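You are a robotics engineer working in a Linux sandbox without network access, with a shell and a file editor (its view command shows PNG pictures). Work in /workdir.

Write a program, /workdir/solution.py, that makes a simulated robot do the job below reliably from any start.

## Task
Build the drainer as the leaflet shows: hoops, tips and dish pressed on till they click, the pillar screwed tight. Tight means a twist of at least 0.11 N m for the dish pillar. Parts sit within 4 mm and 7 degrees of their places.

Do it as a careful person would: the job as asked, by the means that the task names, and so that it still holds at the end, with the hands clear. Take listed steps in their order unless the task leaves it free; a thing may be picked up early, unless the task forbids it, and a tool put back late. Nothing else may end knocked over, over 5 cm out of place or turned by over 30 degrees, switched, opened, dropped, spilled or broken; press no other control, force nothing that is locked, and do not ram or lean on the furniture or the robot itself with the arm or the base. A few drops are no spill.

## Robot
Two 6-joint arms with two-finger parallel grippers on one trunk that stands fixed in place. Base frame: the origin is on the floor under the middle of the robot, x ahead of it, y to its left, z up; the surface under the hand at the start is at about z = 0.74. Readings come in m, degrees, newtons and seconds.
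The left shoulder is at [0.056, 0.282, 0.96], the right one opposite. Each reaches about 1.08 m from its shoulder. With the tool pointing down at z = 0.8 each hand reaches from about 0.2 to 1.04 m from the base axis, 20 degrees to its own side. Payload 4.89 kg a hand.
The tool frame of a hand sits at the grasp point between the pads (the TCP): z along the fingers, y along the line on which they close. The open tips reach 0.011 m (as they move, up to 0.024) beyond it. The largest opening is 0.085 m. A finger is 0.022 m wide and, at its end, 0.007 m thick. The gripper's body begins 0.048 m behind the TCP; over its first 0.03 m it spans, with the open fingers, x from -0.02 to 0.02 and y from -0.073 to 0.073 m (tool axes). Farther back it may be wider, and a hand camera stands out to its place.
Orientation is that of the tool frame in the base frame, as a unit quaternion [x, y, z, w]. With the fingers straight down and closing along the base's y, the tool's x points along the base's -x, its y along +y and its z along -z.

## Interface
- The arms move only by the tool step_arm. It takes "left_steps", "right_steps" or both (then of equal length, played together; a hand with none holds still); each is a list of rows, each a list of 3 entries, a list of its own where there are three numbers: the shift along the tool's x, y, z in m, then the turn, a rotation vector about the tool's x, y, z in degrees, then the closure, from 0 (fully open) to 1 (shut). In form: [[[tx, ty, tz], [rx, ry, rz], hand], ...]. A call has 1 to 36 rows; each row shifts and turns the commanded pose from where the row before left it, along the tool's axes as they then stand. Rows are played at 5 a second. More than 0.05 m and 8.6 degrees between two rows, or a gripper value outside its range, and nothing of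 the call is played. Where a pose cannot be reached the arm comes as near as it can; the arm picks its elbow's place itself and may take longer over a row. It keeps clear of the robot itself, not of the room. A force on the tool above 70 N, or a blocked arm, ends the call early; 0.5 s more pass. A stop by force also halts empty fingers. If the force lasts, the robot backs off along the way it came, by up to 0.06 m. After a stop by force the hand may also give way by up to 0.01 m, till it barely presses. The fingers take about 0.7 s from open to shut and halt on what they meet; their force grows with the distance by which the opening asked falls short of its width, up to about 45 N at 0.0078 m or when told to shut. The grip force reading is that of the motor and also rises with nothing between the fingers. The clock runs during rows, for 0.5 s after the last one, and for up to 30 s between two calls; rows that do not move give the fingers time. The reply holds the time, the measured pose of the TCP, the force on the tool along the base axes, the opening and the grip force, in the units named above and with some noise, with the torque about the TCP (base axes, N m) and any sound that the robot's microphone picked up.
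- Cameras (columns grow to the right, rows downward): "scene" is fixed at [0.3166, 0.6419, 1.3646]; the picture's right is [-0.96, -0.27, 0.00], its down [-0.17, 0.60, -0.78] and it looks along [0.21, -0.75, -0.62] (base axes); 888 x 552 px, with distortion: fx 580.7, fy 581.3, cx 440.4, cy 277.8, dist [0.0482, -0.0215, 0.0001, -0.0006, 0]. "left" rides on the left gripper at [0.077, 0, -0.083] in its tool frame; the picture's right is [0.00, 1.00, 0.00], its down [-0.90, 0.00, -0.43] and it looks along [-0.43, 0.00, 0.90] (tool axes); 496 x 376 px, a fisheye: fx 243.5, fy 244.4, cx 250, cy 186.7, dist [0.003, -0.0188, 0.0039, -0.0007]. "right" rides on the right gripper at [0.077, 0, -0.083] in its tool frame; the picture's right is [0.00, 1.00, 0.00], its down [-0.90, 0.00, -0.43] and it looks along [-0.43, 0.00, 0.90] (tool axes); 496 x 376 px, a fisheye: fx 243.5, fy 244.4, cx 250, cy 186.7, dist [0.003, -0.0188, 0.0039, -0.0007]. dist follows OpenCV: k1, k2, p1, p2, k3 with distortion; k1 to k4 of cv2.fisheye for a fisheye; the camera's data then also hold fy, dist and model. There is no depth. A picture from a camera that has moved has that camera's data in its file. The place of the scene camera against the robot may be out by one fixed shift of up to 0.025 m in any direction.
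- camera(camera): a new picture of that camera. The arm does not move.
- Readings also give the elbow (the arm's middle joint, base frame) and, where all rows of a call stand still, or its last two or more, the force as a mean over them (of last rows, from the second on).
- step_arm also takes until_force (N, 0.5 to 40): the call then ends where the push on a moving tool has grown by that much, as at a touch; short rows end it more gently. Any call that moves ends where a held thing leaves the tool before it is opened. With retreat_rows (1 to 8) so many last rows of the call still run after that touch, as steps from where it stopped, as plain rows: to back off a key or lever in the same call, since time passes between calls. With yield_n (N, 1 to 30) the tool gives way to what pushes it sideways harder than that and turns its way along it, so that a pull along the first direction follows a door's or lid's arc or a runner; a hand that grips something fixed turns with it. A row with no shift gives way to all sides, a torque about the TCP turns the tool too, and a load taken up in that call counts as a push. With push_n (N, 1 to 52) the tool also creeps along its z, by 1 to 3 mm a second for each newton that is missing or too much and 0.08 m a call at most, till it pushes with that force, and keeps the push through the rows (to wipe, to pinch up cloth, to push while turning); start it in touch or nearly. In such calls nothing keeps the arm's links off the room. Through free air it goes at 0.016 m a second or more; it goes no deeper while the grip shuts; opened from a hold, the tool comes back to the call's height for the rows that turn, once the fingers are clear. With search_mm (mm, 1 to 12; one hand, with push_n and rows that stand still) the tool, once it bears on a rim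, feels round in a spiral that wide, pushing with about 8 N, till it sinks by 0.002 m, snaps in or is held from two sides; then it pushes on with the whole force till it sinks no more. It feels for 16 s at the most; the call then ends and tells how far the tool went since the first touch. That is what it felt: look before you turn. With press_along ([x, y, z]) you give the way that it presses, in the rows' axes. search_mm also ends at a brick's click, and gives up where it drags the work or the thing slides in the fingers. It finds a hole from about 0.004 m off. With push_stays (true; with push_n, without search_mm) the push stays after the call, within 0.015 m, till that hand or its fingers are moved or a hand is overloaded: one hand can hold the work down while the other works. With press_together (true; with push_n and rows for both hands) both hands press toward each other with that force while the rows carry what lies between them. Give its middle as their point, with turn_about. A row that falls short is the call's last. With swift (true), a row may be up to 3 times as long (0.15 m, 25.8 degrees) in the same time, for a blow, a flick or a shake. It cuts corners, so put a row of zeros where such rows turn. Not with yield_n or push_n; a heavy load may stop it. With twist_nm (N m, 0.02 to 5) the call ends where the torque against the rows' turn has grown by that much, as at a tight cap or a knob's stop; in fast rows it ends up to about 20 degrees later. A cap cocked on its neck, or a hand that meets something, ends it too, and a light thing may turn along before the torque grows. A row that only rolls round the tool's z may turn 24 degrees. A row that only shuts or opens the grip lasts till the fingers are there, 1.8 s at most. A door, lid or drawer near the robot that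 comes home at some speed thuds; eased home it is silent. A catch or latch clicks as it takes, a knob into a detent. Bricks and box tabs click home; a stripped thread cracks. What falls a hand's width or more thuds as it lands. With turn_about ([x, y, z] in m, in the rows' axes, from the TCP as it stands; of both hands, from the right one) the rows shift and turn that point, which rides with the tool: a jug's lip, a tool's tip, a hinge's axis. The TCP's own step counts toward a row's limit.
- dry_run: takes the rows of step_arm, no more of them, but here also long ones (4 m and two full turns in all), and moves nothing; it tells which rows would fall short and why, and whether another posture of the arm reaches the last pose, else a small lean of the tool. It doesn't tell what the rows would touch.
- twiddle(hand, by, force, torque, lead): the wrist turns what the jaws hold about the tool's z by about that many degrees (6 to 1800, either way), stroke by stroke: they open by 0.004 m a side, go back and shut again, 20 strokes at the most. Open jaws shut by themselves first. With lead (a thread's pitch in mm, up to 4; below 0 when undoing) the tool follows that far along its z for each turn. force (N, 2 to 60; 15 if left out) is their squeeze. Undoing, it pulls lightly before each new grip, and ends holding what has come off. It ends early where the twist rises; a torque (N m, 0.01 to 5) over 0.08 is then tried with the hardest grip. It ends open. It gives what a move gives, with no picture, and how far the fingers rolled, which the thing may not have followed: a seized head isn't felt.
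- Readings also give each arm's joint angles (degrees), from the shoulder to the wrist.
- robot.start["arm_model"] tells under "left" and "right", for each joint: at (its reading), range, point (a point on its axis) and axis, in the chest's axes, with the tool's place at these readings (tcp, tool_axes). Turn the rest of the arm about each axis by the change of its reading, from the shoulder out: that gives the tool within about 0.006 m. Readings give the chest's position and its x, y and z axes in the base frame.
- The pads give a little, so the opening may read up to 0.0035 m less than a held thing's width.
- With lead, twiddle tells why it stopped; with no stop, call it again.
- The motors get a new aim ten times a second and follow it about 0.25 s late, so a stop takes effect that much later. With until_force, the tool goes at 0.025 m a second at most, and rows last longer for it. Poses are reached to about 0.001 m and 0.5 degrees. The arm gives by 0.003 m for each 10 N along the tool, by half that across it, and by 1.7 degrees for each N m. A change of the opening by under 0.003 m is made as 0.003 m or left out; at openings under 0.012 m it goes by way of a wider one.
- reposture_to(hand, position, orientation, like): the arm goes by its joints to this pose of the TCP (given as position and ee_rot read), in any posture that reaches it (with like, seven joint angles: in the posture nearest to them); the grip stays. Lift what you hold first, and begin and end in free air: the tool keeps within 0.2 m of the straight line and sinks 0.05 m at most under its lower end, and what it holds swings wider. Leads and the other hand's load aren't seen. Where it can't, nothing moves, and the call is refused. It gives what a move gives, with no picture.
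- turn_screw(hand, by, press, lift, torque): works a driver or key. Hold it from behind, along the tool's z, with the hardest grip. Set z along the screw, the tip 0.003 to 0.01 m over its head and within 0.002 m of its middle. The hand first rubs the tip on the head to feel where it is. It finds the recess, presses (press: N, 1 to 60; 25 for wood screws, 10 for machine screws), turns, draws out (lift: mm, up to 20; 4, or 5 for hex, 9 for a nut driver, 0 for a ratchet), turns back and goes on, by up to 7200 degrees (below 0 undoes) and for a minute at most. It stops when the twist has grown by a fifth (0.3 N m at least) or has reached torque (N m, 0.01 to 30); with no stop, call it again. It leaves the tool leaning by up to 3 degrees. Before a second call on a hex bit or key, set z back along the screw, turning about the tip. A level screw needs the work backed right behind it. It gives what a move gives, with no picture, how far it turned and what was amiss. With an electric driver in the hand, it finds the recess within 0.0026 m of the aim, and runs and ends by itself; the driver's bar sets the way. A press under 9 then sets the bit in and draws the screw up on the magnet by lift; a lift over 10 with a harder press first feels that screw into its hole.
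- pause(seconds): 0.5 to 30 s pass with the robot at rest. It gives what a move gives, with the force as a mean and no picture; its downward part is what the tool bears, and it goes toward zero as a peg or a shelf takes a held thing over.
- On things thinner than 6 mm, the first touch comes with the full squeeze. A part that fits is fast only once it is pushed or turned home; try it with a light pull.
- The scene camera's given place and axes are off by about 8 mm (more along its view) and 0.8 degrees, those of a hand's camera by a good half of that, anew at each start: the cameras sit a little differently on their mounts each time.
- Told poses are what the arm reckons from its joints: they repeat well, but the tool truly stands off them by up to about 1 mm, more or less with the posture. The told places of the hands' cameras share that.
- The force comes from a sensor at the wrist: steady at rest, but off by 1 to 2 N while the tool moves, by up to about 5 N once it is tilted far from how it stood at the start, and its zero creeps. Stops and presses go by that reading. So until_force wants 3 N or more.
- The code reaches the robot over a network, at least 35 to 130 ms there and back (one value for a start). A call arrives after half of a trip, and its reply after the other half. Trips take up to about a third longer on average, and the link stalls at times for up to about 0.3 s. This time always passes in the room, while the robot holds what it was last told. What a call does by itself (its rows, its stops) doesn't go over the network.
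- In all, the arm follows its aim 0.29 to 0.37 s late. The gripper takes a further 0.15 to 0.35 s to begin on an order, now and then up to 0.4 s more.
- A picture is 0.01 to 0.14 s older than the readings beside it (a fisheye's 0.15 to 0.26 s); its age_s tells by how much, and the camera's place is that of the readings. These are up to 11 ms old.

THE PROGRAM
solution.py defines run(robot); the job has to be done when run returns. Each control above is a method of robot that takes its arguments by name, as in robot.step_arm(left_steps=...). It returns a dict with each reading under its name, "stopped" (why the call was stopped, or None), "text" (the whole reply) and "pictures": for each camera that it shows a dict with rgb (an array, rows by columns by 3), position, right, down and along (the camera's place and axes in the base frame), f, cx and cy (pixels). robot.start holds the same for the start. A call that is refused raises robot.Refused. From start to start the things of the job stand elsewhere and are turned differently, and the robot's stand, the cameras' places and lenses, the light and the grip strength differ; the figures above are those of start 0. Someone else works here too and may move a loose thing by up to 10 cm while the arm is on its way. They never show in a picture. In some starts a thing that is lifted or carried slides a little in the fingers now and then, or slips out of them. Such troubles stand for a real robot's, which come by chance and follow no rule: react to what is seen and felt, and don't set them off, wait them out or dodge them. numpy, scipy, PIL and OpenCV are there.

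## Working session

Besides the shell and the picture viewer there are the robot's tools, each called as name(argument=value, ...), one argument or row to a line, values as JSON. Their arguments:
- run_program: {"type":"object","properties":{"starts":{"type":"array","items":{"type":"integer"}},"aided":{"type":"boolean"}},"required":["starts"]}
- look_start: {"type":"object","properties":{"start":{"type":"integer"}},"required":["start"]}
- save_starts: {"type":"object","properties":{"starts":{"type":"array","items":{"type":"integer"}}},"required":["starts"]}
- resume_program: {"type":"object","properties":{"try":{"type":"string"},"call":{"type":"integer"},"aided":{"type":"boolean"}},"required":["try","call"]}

Start 0 reads:
time_s: 0.0
left_position: [0.6504, 0.2677, 1.0827]
left_ee_rot: [0.0, 1.0, 0.0, 0.0]
left_force: [0.0, 0.0, 0.0]
left_wrist_torque: [0.0, 0.0, 0.0]
left_gripper_width: 0.0853
left_grip_force: 0.0
left_joint angles: [1.8, 14.4, 0.0, 82.4, 96.8, 90.0, 1.8]
left_elbow: [0.165, 0.41, 1.3721]
right_position: [0.646, -0.3107, 0.9943]
right_ee_rot: [0.0, 1.0, 0.001, 0.0]
right_force: [0.0, 0.0, 0.0]
right_wrist_torque: [0.0, 0.0, 0.0]
right_gripper_width: 0.0853
right_grip_force: 0.1
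right_joint angles: [-2.5, 15.3, 0.0, 94.7, 110.0, 89.9, -2.5]
right_elbow: [0.172, -0.418, 1.37]
chest position: [0.0002, 0.0001, 0.96]
chest axes: [[1.0, 0.0004, 0.0], [-0.0004, 1.0, 0.0], [0.0, 0.0, 1.0]]
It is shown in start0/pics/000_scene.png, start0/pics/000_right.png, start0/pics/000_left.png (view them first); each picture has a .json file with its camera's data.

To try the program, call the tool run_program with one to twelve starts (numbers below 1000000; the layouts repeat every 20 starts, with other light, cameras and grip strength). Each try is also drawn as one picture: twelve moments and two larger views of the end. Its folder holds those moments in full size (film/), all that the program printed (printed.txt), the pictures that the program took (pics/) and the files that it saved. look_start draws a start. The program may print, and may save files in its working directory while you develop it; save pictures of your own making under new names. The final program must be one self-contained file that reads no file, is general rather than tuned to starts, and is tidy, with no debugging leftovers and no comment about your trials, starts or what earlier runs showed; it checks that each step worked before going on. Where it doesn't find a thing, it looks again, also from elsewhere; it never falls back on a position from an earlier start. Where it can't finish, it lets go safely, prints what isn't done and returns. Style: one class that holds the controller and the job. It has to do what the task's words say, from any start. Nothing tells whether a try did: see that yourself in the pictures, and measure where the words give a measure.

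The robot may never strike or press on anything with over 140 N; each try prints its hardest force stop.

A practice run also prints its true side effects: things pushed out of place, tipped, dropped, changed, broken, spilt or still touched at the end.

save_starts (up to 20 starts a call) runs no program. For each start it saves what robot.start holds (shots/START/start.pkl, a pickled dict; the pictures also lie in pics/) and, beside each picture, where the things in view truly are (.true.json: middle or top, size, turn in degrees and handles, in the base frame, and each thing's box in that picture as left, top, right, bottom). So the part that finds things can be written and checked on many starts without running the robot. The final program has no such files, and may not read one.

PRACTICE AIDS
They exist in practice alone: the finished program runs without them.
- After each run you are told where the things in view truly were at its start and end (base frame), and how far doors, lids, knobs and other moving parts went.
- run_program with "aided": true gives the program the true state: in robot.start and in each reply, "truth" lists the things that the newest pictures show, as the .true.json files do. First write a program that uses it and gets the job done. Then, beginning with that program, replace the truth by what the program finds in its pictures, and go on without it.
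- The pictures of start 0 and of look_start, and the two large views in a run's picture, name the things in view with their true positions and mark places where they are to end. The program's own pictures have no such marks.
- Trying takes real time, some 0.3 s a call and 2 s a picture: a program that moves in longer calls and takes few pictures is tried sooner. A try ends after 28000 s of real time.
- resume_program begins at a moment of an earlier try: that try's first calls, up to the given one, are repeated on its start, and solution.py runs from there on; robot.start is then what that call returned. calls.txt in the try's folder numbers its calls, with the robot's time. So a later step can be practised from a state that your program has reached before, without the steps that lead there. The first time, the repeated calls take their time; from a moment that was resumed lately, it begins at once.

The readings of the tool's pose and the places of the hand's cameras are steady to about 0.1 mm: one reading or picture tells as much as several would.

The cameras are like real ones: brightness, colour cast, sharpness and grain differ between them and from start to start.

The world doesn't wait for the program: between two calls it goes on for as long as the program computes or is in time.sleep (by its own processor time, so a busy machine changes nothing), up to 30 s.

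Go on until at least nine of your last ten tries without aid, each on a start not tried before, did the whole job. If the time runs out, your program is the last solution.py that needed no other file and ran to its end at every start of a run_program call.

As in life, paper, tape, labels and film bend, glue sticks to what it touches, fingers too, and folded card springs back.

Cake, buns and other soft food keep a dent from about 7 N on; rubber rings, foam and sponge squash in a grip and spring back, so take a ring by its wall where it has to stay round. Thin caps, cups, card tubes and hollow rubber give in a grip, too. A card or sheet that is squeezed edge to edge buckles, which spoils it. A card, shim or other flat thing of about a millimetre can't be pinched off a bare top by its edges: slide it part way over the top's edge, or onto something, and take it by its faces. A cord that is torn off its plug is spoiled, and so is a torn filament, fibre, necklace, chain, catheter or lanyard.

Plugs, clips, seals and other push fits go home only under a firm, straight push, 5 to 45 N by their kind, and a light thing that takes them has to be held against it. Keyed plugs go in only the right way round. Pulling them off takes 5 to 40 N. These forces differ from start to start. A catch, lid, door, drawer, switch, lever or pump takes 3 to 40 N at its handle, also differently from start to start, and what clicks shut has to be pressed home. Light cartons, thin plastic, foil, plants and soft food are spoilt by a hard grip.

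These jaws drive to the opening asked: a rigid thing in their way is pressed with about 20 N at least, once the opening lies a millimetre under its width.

```bash
cd /workdir; ls -laR . | head -50; cat start0/pics/*.json; nproc; free -g; python3 -V
```

```text
.:
total 16
drwxr-xr-x  4 agent agent 4096 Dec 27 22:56 .
drwxr-xr-x 22 root  root  4096 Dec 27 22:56 ..
drwxr-xr-x  2 agent agent 4096 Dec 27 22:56 pics
drwxr-xr-x  3 agent agent 4096 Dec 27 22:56 start0

./pics:
total 8
drwxr-xr-x 2 agent agent 4096 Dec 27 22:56 .
drwxr-xr-x 4 agent agent 4096 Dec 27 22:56 ..

./start0:
total 12
drwxr-xr-x 3 agent agent 4096 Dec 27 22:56 .
drwxr-xr-x 4 agent agent 4096 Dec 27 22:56 ..
drwxr-xr-x 2 agent agent 4096 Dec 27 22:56 pics

./start0/pics:
total 1224
drwxr-xr-x 2 agent agent   4096 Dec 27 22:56 .
drwxr-xr-x 3 agent agent   4096 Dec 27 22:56 ..
-rw-r--r-- 1 agent agent    267 Jan  1  1970 000_left.json
-rw-r--r-- 1 agent agent 320847 Jan  1  1970 000_left.png
-rw-r--r-- 1 agent agent    271 Jan  1  1970 000_right.json
-rw-r--r-- 1 agent agent 267730 Jan  1  1970 000_right.png
-rw-r--r-- 1 agent agent    277 Jan  1  1970 000_scene.json
-rw-r--r-- 1 agent agent 635297 Jan  1  1970 000_scene.png
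{"position": [0.574, 0.267, 1.1659], "right": [0.0001, 1.0, -0.0005], "down": [0.9033, 0.0, 0.4289], "along": [0.4289, -0.0005, -0.9033], "f": 243.5, "cx": 250.0, "cy": 186.7, "fy": 244.4, "dist": [0.003, -0.0188, 0.0039, -0.0007], "model": "fisheye", "age_s": 0.238}{"position": [0.569, -0.3107, 1.0772], "right": [0.0001, 1.0, 0.0013], "down": [0.9031, -0.0005, 0.4294], "along": [0.4294, 0.0011, -0.9031], "f": 243.5, "cx": 250.0, "cy": 186.7, "fy": 244.4, "dist": [0.003, -0.0188, 0.0039, -0.0007], "model": "fisheye", "age_s": 0.218}{"position": [0.3166, 0.6419, 1.3646], "right": [-0.9636, -0.2675, 0.0], "down": [-0.1672, 0.6023, -0.7806], "along": [0.2088, -0.7521, -0.625], "f": 580.7, "cx": 440.4, "cy": 277.8, "fy": 581.3, "dist": [0.0482, -0.0215, 0.0001, -0.0006, 0], "model": "radial", "age_s": 0.023}2
               total        used        free      shared  buff/cache   available
Mem:               3           0           3           0           0           3
Swap:              0           0           0
Python 3.13.15
```

View /workdir/start0/pics/000_scene.png

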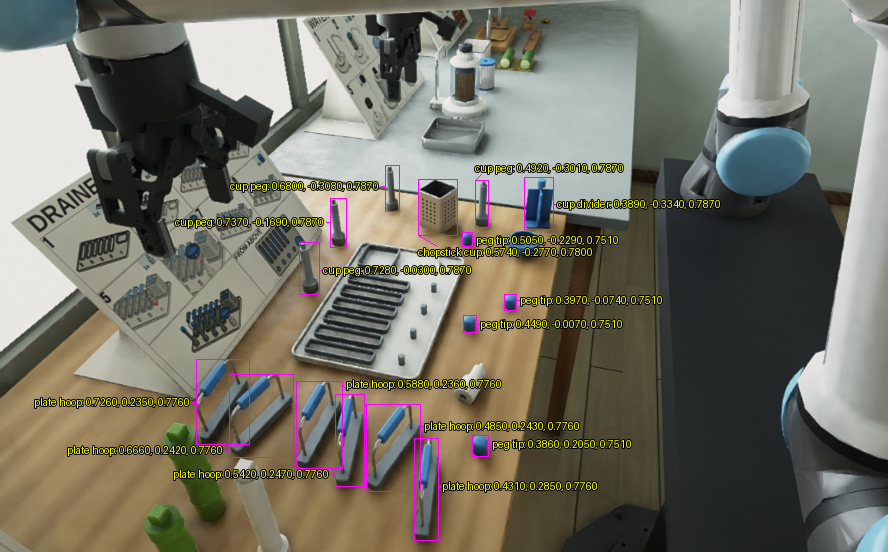

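View /workdir/start0/pics/000_left.png

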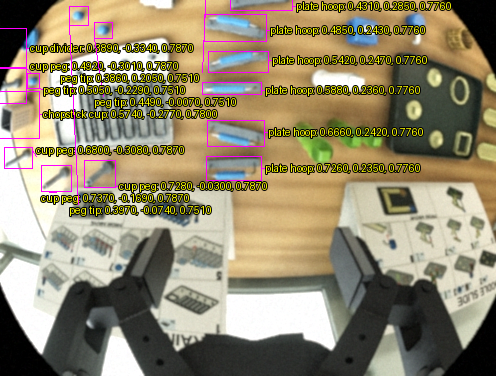

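View /workdir/start0/pics/000_right.png

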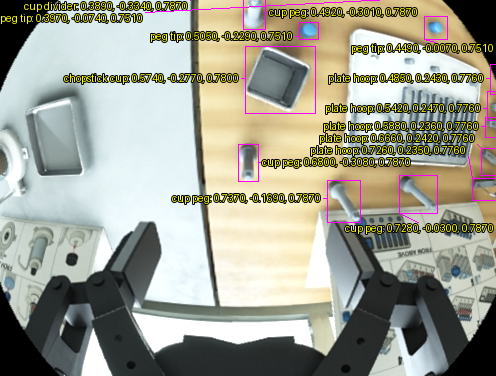

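save_starts(
  starts=[0,1,2,3,4,5,6,7,8,9,10,11,12,13,14,15,16,17,18,19],
)

```text
shots/0: start.pkl, pics/000_scene.true.json, pics/000_right.true.json, pics/000_left.true.json
shots/1: start.pkl, pics/000_scene.true.json, pics/000_right.true.json, pics/000_left.true.json
shots/2: start.pkl, pics/000_scene.true.json, pics/000_right.true.json, pics/000_left.true.json
shots/3: start.pkl, pics/000_scene.true.json, pics/000_right.true.json, pics/000_left.true.json
shots/4: start.pkl, pics/000_scene.true.json, pics/000_right.true.json, pics/000_left.true.json
shots/5: start.pkl, pics/000_scene.true.json, pics/000_right.true.json, pics/000_left.true.json
shots/6: start.pkl, pics/000_scene.true.json, pics/000_right.true.json, pics/000_left.true.json
shots/7: start.pkl, pics/000_scene.true.json, pics/000_right.true.json, pics/000_left.true.json
shots/8: start.pkl, pics/000_scene.true.json, pics/000_right.true.json, pics/000_left.true.json
shots/9: start.pkl, pics/000_scene.true.json, pics/000_right.true.json, pics/000_left.true.json
shots/10: start.pkl, pics/000_scene.true.json, pics/000_right.true.json, pics/000_left.true.json
shots/11: start.pkl, pics/000_scene.true.json, pics/000_right.true.json, pics/000_left.true.json
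shots/12: start.pkl, pics/000_scene.true.json, pics/000_right.true.json, pics/000_left.true.json
shots/13: start.pkl, pics/000_scene.true.json, pics/000_right.true.json, pics/000_left.true.json
shots/14: start.pkl, pics/000_scene.true.json, pics/000_right.true.json, pics/000_left.true.json
shots/15: start.pkl, pics/000_scene.true.json, pics/000_right.true.json, pics/000_left.true.json
shots/16: start.pkl, pics/000_scene.true.json, pics/000_right.true.json, pics/000_left.true.json
shots/17: start.pkl, pics/000_scene.true.json, pics/000_right.true.json, pics/000_left.true.json
shots/18: start.pkl, pics/000_scene.true.json, pics/000_right.true.json, pics/000_left.true.json
shots/19: start.pkl, pics/000_scene.true.json, pics/000_right.true.json, pics/000_left.true.json
```

```bash
cd /workdir; ls -R shots/0; cat shots/0/pics/000_scene.true.json; echo; python3 -c "
import pickle
s=pickle.load(open('shots/0/start.pkl','rb'))
for k,v in s.items():
    if k=='pictures':
        for c,p in v.items(): print(c,{a:(b if a!='rgb' else b.shape) for a,b in p.items()})
    else: print(k,repr(v))
"; pip list 2>/dev/null; which gcc g++ cc
```

```text
shots/0:
pics
start.pkl

shots/0/pics:
000_left.json
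000_left.png
000_left.true.json
000_right.json
000_right.png
000_right.true.json
000_scene.json
000_scene.png
000_scene.true.json
{"time_s": 0.0, "things": [{"name": "cup peg", "centre": [0.728, -0.03, 0.787], "size": [0.026, 0.025, 0.095], "yaw": -39.0, "tilt": 0, "foot_top_z": [0.74, 0.835], "box": [299, 242, 319, 294]}, {"name": "cup peg", "centre": [0.737, -0.169, 0.787], "size": [0.026, 0.025, 0.095], "yaw": 123.0, "tilt": 0, "foot_top_z": [0.74, 0.835], "box": [330, 198, 346, 247]}, {"name": "cup peg", "centre": [0.492, -0.301, 0.787], "size": [0.026, 0.025, 0.095], "yaw": -118.0, "tilt": 0, "foot_top_z": [0.74, 0.835], "box": [475, 180, 488, 227]}, {"name": "cup peg", "centre": [0.68, -0.308, 0.787], "size": [0.026, 0.025, 0.095], "yaw": 179.0, "tilt": 0, "foot_top_z": [0.74, 0.835], "box": [385, 165, 399, 211]}, {"name": "chopstick cup", "centre": [0.574, -0.277, 0.78], "size": [0.056, 0.056, 0.08], "yaw": 158.0, "tilt": 0, "foot_top_z": [0.74, 0.82], "box": [418, 179, 457, 235]}, {"name": "cup divider", "centre": [0.389, -0.334, 0.787], "size": [0.048, 0.048, 0.094], "yaw": 103.0, "tilt": 0, "foot_top_z": [0.74, 0.834], "box": [524, 177, 553, 229]}, {"name": "plate hoop", "centre": [0.431, 0.285, 0.776], "size": [0.016, 0.1, 0.073], "yaw": -171.0, "tilt": 0, "foot_top_z": [0.74, 0.813], "box": [414, 438, 438, 540]}, {"name": "plate hoop", "centre": [0.485, 0.243, 0.776], "size": [0.016, 0.1, 0.073], "yaw": 166.0, "tilt": 0, "foot_top_z": [0.74, 0.813], "box": [366, 404, 420, 491]}, {"name": "plate hoop", "centre": [0.542, 0.247, 0.776], "size": [0.016, 0.1, 0.073], "yaw": -169.0, "tilt": 0, "foot_top_z": [0.74, 0.813], "box": [335, 394, 364, 486]}, {"name": "plate hoop", "centre": [0.588, 0.236, 0.776], "size": [0.016, 0.1, 0.073], "yaw": 179.0, "tilt": 0, "foot_top_z":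 [0.74, 0.813], "box": [296, 381, 342, 468]}, {"name": "plate hoop", "centre": [0.726, 0.235, 0.776], "size": [0.016, 0.1, 0.073], "yaw": -178.0, "tilt": 0, "foot_top_z": [0.74, 0.813], "box": [196, 359, 249, 444]}, {"name": "plate hoop", "centre": [0.666, 0.242, 0.776], "size": [0.016, 0.1, 0.073], "yaw": 166.0, "tilt": 0, "foot_top_z": [0.74, 0.813], "box": [229, 374, 293, 457]}, {"name": "peg tip", "centre": [0.449, -0.007, 0.751], "size": [0.019, 0.019, 0.022], "yaw": 112.0, "tilt": 0, "foot_top_z": [0.74, 0.762], "box": [463, 315, 476, 332]}, {"name": "peg tip", "centre": [0.397, -0.074, 0.751], "size": [0.019, 0.019, 0.022], "yaw": -69.0, "tilt": 0, "foot_top_z": [0.74, 0.762], "box": [504, 294, 516, 310]}, {"name": "peg tip", "centre": [0.386, 0.205, 0.751], "size": [0.019, 0.019, 0.022], "yaw": -23.0, "tilt": 0, "foot_top_z": [0.74, 0.762], "box": [472, 435, 488, 456]}, {"name": "peg tip", "centre": [0.505, -0.229, 0.751], "size": [0.019, 0.019, 0.022], "yaw": 145.0, "tilt": 0, "foot_top_z": [0.74, 0.762], "box": [462, 232, 472, 246]}]}
stopped None
text 'time_s: 0.0\nleft_position: [0.6504, 0.2677, 1.0827]\nleft_ee_rot: [0.0, 1.0, 0.0, 0.0]\nleft_force: [0.0, 0.0, 0.0]\nleft_wrist_torque: [0.0, 0.0, 0.0]\nleft_gripper_width: 0.0853\nleft_grip_force: 0.0\nleft_joint angles: [1.8, 14.4, 0.0, 82.4, 96.8, 90.0, 1.8]\nleft_elbow: [0.165, 0.41, 1.3721]\nright_position: [0.646, -0.3107, 0.9943]\nright_ee_rot: [0.0, 1.0, 0.001, 0.0]\nright_force: [0.0, 0.0, 0.0]\nright_wrist_torque: [0.0, 0.0, 0.0]\nright_gripper_width: 0.0853\nright_grip_force: 0.1\nright_joint angles: [-2.5, 15.3, 0.0, 94.7, 110.0, 89.9, -2.5]\nright_elbow: [0.172, -0.418, 1.37]\nchest position: [0.0002, 0.0001, 0.96]\nchest axes: [[1.0, 0.0004, 0.0], [-0.0004, 1.0, 0.0], [0.0, 0.0, 1.0]]'
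time_s 0.0
left_position [0.6504, 0.2677, 1.0827]
left_ee_rot [0.0, 1.0, 0.0, 0.0]
left_force [0.0, 0.0, 0.0]
left_wrist_torque [0.0, 0.0, 0.0]
left_gripper_width 0.0853
left_grip_force 0.0
left_joint angles [1.8, 14.4, 0.0, 82.4, 96.8, 90.0, 1.8]
left_elbow [0.165, 0.41, 1.3721]
right_position [0.646, -0.3107, 0.9943]
right_ee_rot [0.0, 1.0, 0.001, 0.0]
right_force [0.0, 0.0, 0.0]
right_wrist_torque [0.0, 0.0, 0.0]
right_gripper_width 0.0853
right_grip_force 0.1
right_joint angles [-2.5, 15.3, 0.0, 94.7, 110.0, 89.9, -2.5]
right_elbow [0.172, -0.418, 1.37]
chest position [0.0002, 0.0001, 0.96]
chest axes [[1.0, 0.0004, 0.0], [-0.0004, 1.0, 0.0], [0.0, 0.0, 1.0]]
scene {'position': array([0.3166, 0.6419, 1.3646]), 'right': array([-0.9636, -0.2675,  0.    ]), 'down': array([-0.1672,  0.6023, -0.7806]), 'along': array([ 0.2088, -0.7521, -0.625 ]), 'f': 580.7, 'cx': 440.4, 'cy': 277.8, 'fy': 581.3, 'dist': array([ 0.0482, -0.0215,  0.0001, -0.0006,  0.    ]), 'model': 'radial', 'age_s': 0.023, 'rgb': (552, 888, 3)}
right {'position': array([ 0.569 , -0.3107,  1.0772]), 'right': array([1.0e-04, 1.0e+00, 1.3e-03]), 'down': array([ 9.031e-01, -5.000e-04,  4.294e-01]), 'along': array([ 0.4294,  0.0011, -0.9031]), 'f': 243.5, 'cx': 250.0, 'cy': 186.7, 'fy': 244.4, 'dist': array([ 0.003 , -0.0188,  0.0039, -0.0007]), 'model': 'fisheye', 'age_s': 0.218, 'rgb': (376, 496, 3)}
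left {'position': array([0.574 , 0.267 , 1.1659]), 'right': array([ 1.e-04,  1.e+00, -5.e-04]), 'down': array([0.9033, 0.    , 0.4289]), 'along': array([ 4.289e-01, -5.000e-04, -9.033e-01]), 'f': 243.5, 'cx': 250.0, 'cy': 186.7, 'fy': 244.4, 'dist': array([ 0.003 , -0.0188,  0.0039, -0.0007]), 'model': 'fisheye', 'age_s': 0.238, 'rgb': (376, 496, 3)}
arm_model {'left': {'at': [1.8, 14.42, 0.0, 82.41, 96.83, 90.0, 1.82], 'range': [[-170.0, 170.0], [-95.0, 112.0], [0.0, 0.0], [2.0, 164.0], [-66.0, 273.0], [-170.0, 170.0], [-175.0, 175.0]], 'point': [[0.06, 0.42, 0.0], [0.0557, 0.2821, 0.0], [0.0557, 0.2821, 0.0], [0.1656, 0.4097, 0.4116], [0.5546, 0.3975, 0.3649], [0.5506, 0.2705, 0.3649], [0.6506, 0.2674, 0.2649]], 'axis': [[0.0, 0.0, -1.0], [0.0314, 0.9995, 0.0], [0.0, 0.0, 0.0], [0.0314, 0.9995, 0.0], [-0.0314, -0.9995, 0.0], [0.9995, -0.0314, -0.0001], [0.0001, 0.0, 1.0]], 'slides': [False, False, False, False, False, False, False], 'tcp': [0.6505, 0.2674, 0.1229], 'tool_axes': [[-1.0, -0.0003, 0.0001], [-0.0003, 1.0, 0.0], [-0.0001, 0.0, -1.0]]}, 'right': {'at': [-2.49, 15.28, 0.0, 94.68, 109.96, 89.91, -2.49], 'range': [[-170.0, 170.0], [-95.0, 112.0], [0.0, 0.0], [2.0, 164.0], [-66.0, 273.0], [-170.0, 170.0], [-175.0, 175.0]], 'point': [[0.06, -0.42, 0.0], [0.066, -0.2821, 0.0], [0.066, -0.2821, 0.0], [0.1722, -0.4179, 0.41], [0.5403, -0.4339, 0.2762], [0.5458, -0.307, 0.2762], [0.6457, -0.3112, 0.1762]], 'axis': [[0.0, 0.0, 1.0], [0.0435, 0.9991, 0.0], [0.0, 0.0, 0.0], [0.0435, 0.9991, 0.0], [-0.0435, -0.9991, 0.0], [-0.9991, 0.0435, -0.0001], [0.0001, 0.0015, -1.0]], 'slides': [False, False, False, False, False, False, False], 'tcp': [0.6458, -0.311, 0.0341], 'tool_axes': [[-1.0, -0.0001, -0.0001], [-0.0001, 1.0, 0.0015], [0.0001, 0.0015, -1.0]]}}which: no gcc in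 (/usr/local/sbin:/usr/local/bin:/usr/sbin:/usr/bin:/sbin:/bin)
which: no g++ in (/usr/local/sbin:/usr/local/bin:/usr/sbin:/usr/bin:/sbin:/bin)
which: no cc in (/usr/local/sbin:/usr/local/bin:/usr/sbin:/usr/bin:/sbin:/bin)
```

```bash
cd /workdir; python3 -c "
import cv2,numpy,scipy,PIL;print(cv2.__version__,numpy.__version__,scipy.__version__,PIL.__version__)
import importlib
for m in ['matplotlib','sklearn','torch','numba','skimage','mujoco']:
    try: importlib.import_module(m);print(m,'ok')
    except Exception as e: print(m,'no')
"
mkdir -p v; python3 -c "
import pickle,cv2,numpy as np
ims=[pickle.load(open(f'shots/{i}/start.pkl','rb'))['pictures']['scene']['rgb'] for i in range(20)]
for k in range(5):
    a=ims[4*k:4*k+4]
    cv2.imwrite(f'v/sc{k}.png',np.vstack([np.hstack(a[:2]),np.hstack(a[2:])])[:,:,::-1])
"
python3 -c "
import json
for i in range(20):
    d={}
    for c in ['scene','left','right']:
        for t in json.load(open(f'/workdir/shots/{i}/pics/000_{c}.true.json'))['things']:
            d[(t['name'],tuple(t['centre']))]=t
    print(i,len(d))
    for n in sorted(set(k[0] for k in d)):
        print('  ',n,[(k[1][0],k[1][1],int(t['yaw'])) for k,t in d.items() if k[0]==n], set(tuple(t['size']) for k,t in d.items() if k[0]==n))
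" | head -70
```

```text
4.12.0 2.3.5 1.16.1 12.3.0
matplotlib no
sklearn no
torch no
numba no
skimage no
mujoco ok
0 16
   chopstick cup [(0.574, -0.277, 158)] {(0.056, 0.056, 0.08)}
   cup divider [(0.389, -0.334, 103)] {(0.048, 0.048, 0.094)}
   cup peg [(0.728, -0.03, -39), (0.737, -0.169, 123), (0.492, -0.301, -118), (0.68, -0.308, 179)] {(0.026, 0.025, 0.095)}
   peg tip [(0.449, -0.007, 112), (0.397, -0.074, -69), (0.386, 0.205, -23), (0.505, -0.229, 145)] {(0.019, 0.019, 0.022)}
   plate hoop [(0.431, 0.285, -171), (0.485, 0.243, 166), (0.542, 0.247, -169), (0.588, 0.236, 179), (0.726, 0.235, -178), (0.666, 0.242, 166)] {(0.016, 0.1, 0.073)}
1 16
   chopstick cup [(0.652, -0.316, 32)] {(0.056, 0.056, 0.08)}
   cup divider [(0.828, -0.235, -2)] {(0.048, 0.048, 0.094)}
   cup peg [(0.781, -0.028, -78), (0.499, -0.127, 144), (0.625, -0.202, -177), (0.499, -0.052, 98)] {(0.026, 0.025, 0.095)}
   peg tip [(0.684, 0.352, -109), (0.498, 0.03, -88), (0.412, -0.104, 129), (0.472, 0.217, 103)] {(0.019, 0.019, 0.022)}
   plate hoop [(0.474, 0.305, -158), (0.538, 0.263, -172), (0.588, 0.277, 171), (0.628, 0.294, -180), (0.688, 0.254, 155), (0.756, 0.267, -171)] {(0.016, 0.1, 0.073)}
2 16
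   chopstick cup [(0.683, -0.186, -57)] {(0.056, 0.056, 0.08)}
   cup divider [(0.566, -0.319, -78)] {(0.048, 0.048, 0.094)}
   cup peg [(0.528, -0.191, -132), (0.873, -0.276, -4), (0.534, -0.25, 123), (0.463, -0.07, 111)] {(0.026, 0.025, 0.095)}
   peg tip [(0.47, -0.127, 129), (0.486, 0.04, -1), (0.497, 0.166, -36), (0.497, 0.111, 31)] {(0.019, 0.019, 0.022)}
   plate hoop [(0.471, 0.325, 176), (0.512, 0.261, -175), (0.58, 0.312, 155), (0.642, 0.273, 173), (0.693, 0.25, 167), (0.824, 0.295, 162)] {(0.016, 0.1, 0.073)}
3 16
   chopstick cup [(0.738, -0.227, 36)] {(0.056, 0.056, 0.08)}
   cup divider [(0.584, -0.201, 62)] {(0.048, 0.048, 0.094)}
   cup peg [(0.778, 0.129, -159), (0.466, -0.288, 71), (0.653, -0.259, -118), (0.786, -0.06, 25)] {(0.026, 0.025, 0.095)}
   peg tip [(0.49, 0.136, -90), (0.559, 0.356, -60), (0.475, -0.218, -100), (0.666, -0.17, 100)] {(0.019, 0.019, 0.022)}
   plate hoop [(0.486, 0.339, -170), (0.501, 0.212, -178), (0.583, 0.265, -165), (0.641, 0.295, -175), (0.681, 0.293, 176), (0.794, 0.247, -177)] {(0.016, 0.1, 0.073)}
4 16
   chopstick cup [(0.577, -0.281, -57)] {(0.056, 0.056, 0.08)}
   cup divider [(0.473, -0.372, -116)] {(0.048, 0.048, 0.094)}
   cup peg [(0.745, -0.357, 77), (0.686, -0.326, -5), (0.743, -0.257, 7), (0.538, -0.365, -52)] {(0.026, 0.025, 0.095)}
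   peg tip [(0.641, 0.106, -121), (0.429, -0.132, 48), (0.441, -0.07, -81), (0.481, -0.304, -134)] {(0.019, 0.019, 0.022)}
   plate hoop [(0.463, 0.173, -171), (0.509, 0.126, -179), (0.592, 0.204, -171), (0.642, 0.189, -176), (0.688, 0.185, -180), (0.766, 0.223, -158)] {(0.016, 0.1, 0.073)}
5 16
   chopstick cup [(0.556, -0.252, -172)] {(0.056, 0.056, 0.08)}
   cup divider [(0.469, -0.305, 107)] {(0.048, 0.048, 0.094)}
   cup peg [(0.421, -0.019, 125), (0.741, -0.203, -141), (0.744, 0.036, 126), (0.667, -0.297, 132)] {(0.026, 0.025, 0.095)}
   peg tip [(0.407, 0.069, -142), (0.454, -0.121, -59), (0.456, 0.278, 83), (0.366, -0.218, -169)] {(0.019, 0.019, 0.022)}
   plate hoop [(0.437, 0.189, 177), (0.493, 0.208, -179), (0.531, 0.255, -174), (0.587, 0.244, 160), (0.728, 0.245, 179), (0.653, 0.257, -159)] {(0.016, 0.1, 0.073)}
6 16
   chopstick cup [(0.578, -0.276, -98)] {(0.056, 0.056, 0.08)}
   cup divider [(0.458, -0.348, -4)] {(0.048, 0.048, 0.094)}
   cup peg [(0.709, -0.37, 58), (0.552, -0.351, -19), (0.801, -0.265, 161), (0.81, -0.312, 108)] {(0.026, 0.025, 0.095)}
   peg tip [(0.511, 0.285, 109), (0.436, -0.054, 134), (0.687, -0.279, -148), (0.619, -0.359, 54)] {(0.019, 0.019, 0.022)}
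   plate hoop [(0.492, 0.202, -175), (0.54, 0.183, 169), (0.598, 0.197, 180), (0.643, 0.167, 174), (0.809, 0.068, 161), (0.746, 0.218, 166)] {(0.016, 0.1, 0.073)}
7 16
   chopstick cup [(0.894, -0.345, -151)] {(0.056, 0.056, 0.08)}
   cup divider [(0.665, -0.358, 45)] {(0.048, 0.048, 0.094)}
   cup peg [(0.38, -0.215, -106), (0.566, -0.393, -117), (0.73, -0.2, 5), (0.656, -0.443, -104)] {(0.026, 0.025, 0.095)}
   peg tip [(0.742, 0.043, -133), (0.497, 0.27, -104), (0.365, 0.111, 21), (0.461, -0.454, -129)] {(0.019, 0.019, 0.022)}
   plate hoop [(0.44, 0.026, 175), (0.494, 0.132, 180), (0.536, 0.1, -174), (0.601, 0.12, 178), (0.638, 0.135, -180), (0.744, 0.148, 178)] {(0.016, 0.1, 0.073)}
8 16
   chopstick cup [(0.652, -0.241, -131)] {(0.056, 0.056, 0.08)}
   cup divider [(0.411, 0.004, 155)] {(0.048, 0.048, 0.094)}
   cup peg [(0.734, -0.167, 58), (0.758, -0.263, 38), (0.579, -0.182, 157), (0.744, 0.031, -139)] {(0.026, 0.025, 0.095)}
   peg tip [(0.428, 0.089, -151), (0.401, 0.4, 97), (0.398, -0.161, -163), (0.436, -0.117, -22)] {(0.019, 0.019, 0.022)}
   plate hoop [(0.442, 0.195, 179), (0.481, 0.332, 168), (0.54, 0.248, 172), (0.596, 0.263, 174), (0.641, 0.32, -178), (0.739, 0.231, 158)] {(0.016, 0.1, 0.073)}
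9 16
   chopstick cup [(0.425, -0.163, 30)] {(0.056, 0.056, 0.08)}
   cup divider [(0.644, -0.239, 75)] {(0.048, 0.048, 0.094)}
   cup peg [(0.713, -0.246, -133), (0.706, -0.305, 133), (0.574, -0.224, -105), (0.51, -0.207, -6)] {(0.026, 0.025, 0.095)}
   peg tip [(0.697, 0.28, 19), (0.76, 0.143, 178), (0.36, -0.069, 147), (0.375, -0.016, 17)] {(0.019, 0.019, 0.022)}
   plate hoop [(0.432, 0.28, -159), (0.425, 0.159, 163), (0.531, 0.266, -158), (0.6, 0.228, -175), (0.648, 0.242, 177), (0.78, 0.238, 179)] {(0.016, 0.1, 0.073)}
10 16
   chopstick cup [(0.754, -0.273, 107)] {(0.056, 0.056, 0.08)}
   cup divider [(0.639, -0.223, 46)] {(0.048, 0.048, 0.094)}
   cup peg [(0.479, -0.322, 13), (0.681, -0.291, 11), (0.833, 0.08, 36), (0.509, -0.261, -14)] {(0.026, 0.025, 0.095)}
   peg tip [(0.514, 0.339, -20), (0.477, -0.04, -154), (0.558, 0.126, -59), (0.547, -0.041, -5)] {(0.019, 0.019, 0.022)}
   plate hoop [(0.495, 0.128, 150), (0.574, 0.212, 177), (0.635, 0.283, 160), (0.696, 0.235, -179), (0.747, 0.227, -177), (0.794, 0.202, 169)] {(0.016, 0.1, 0.073)}
11 16
   chopstick cup [(0.563, -0.284, -104)] {(0.056, 0.056, 0.08)}
   cup divider [(0.559, -0.103, 14)] {(0.048, 0.048, 0.094)}
   cup peg [(0.855, -0.25, -134), (0.773, -0.171, 175), (0.722, -0.17, 85), (0.796, -0.245, -107)] {(0.026, 0.025, 0.095)}
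```

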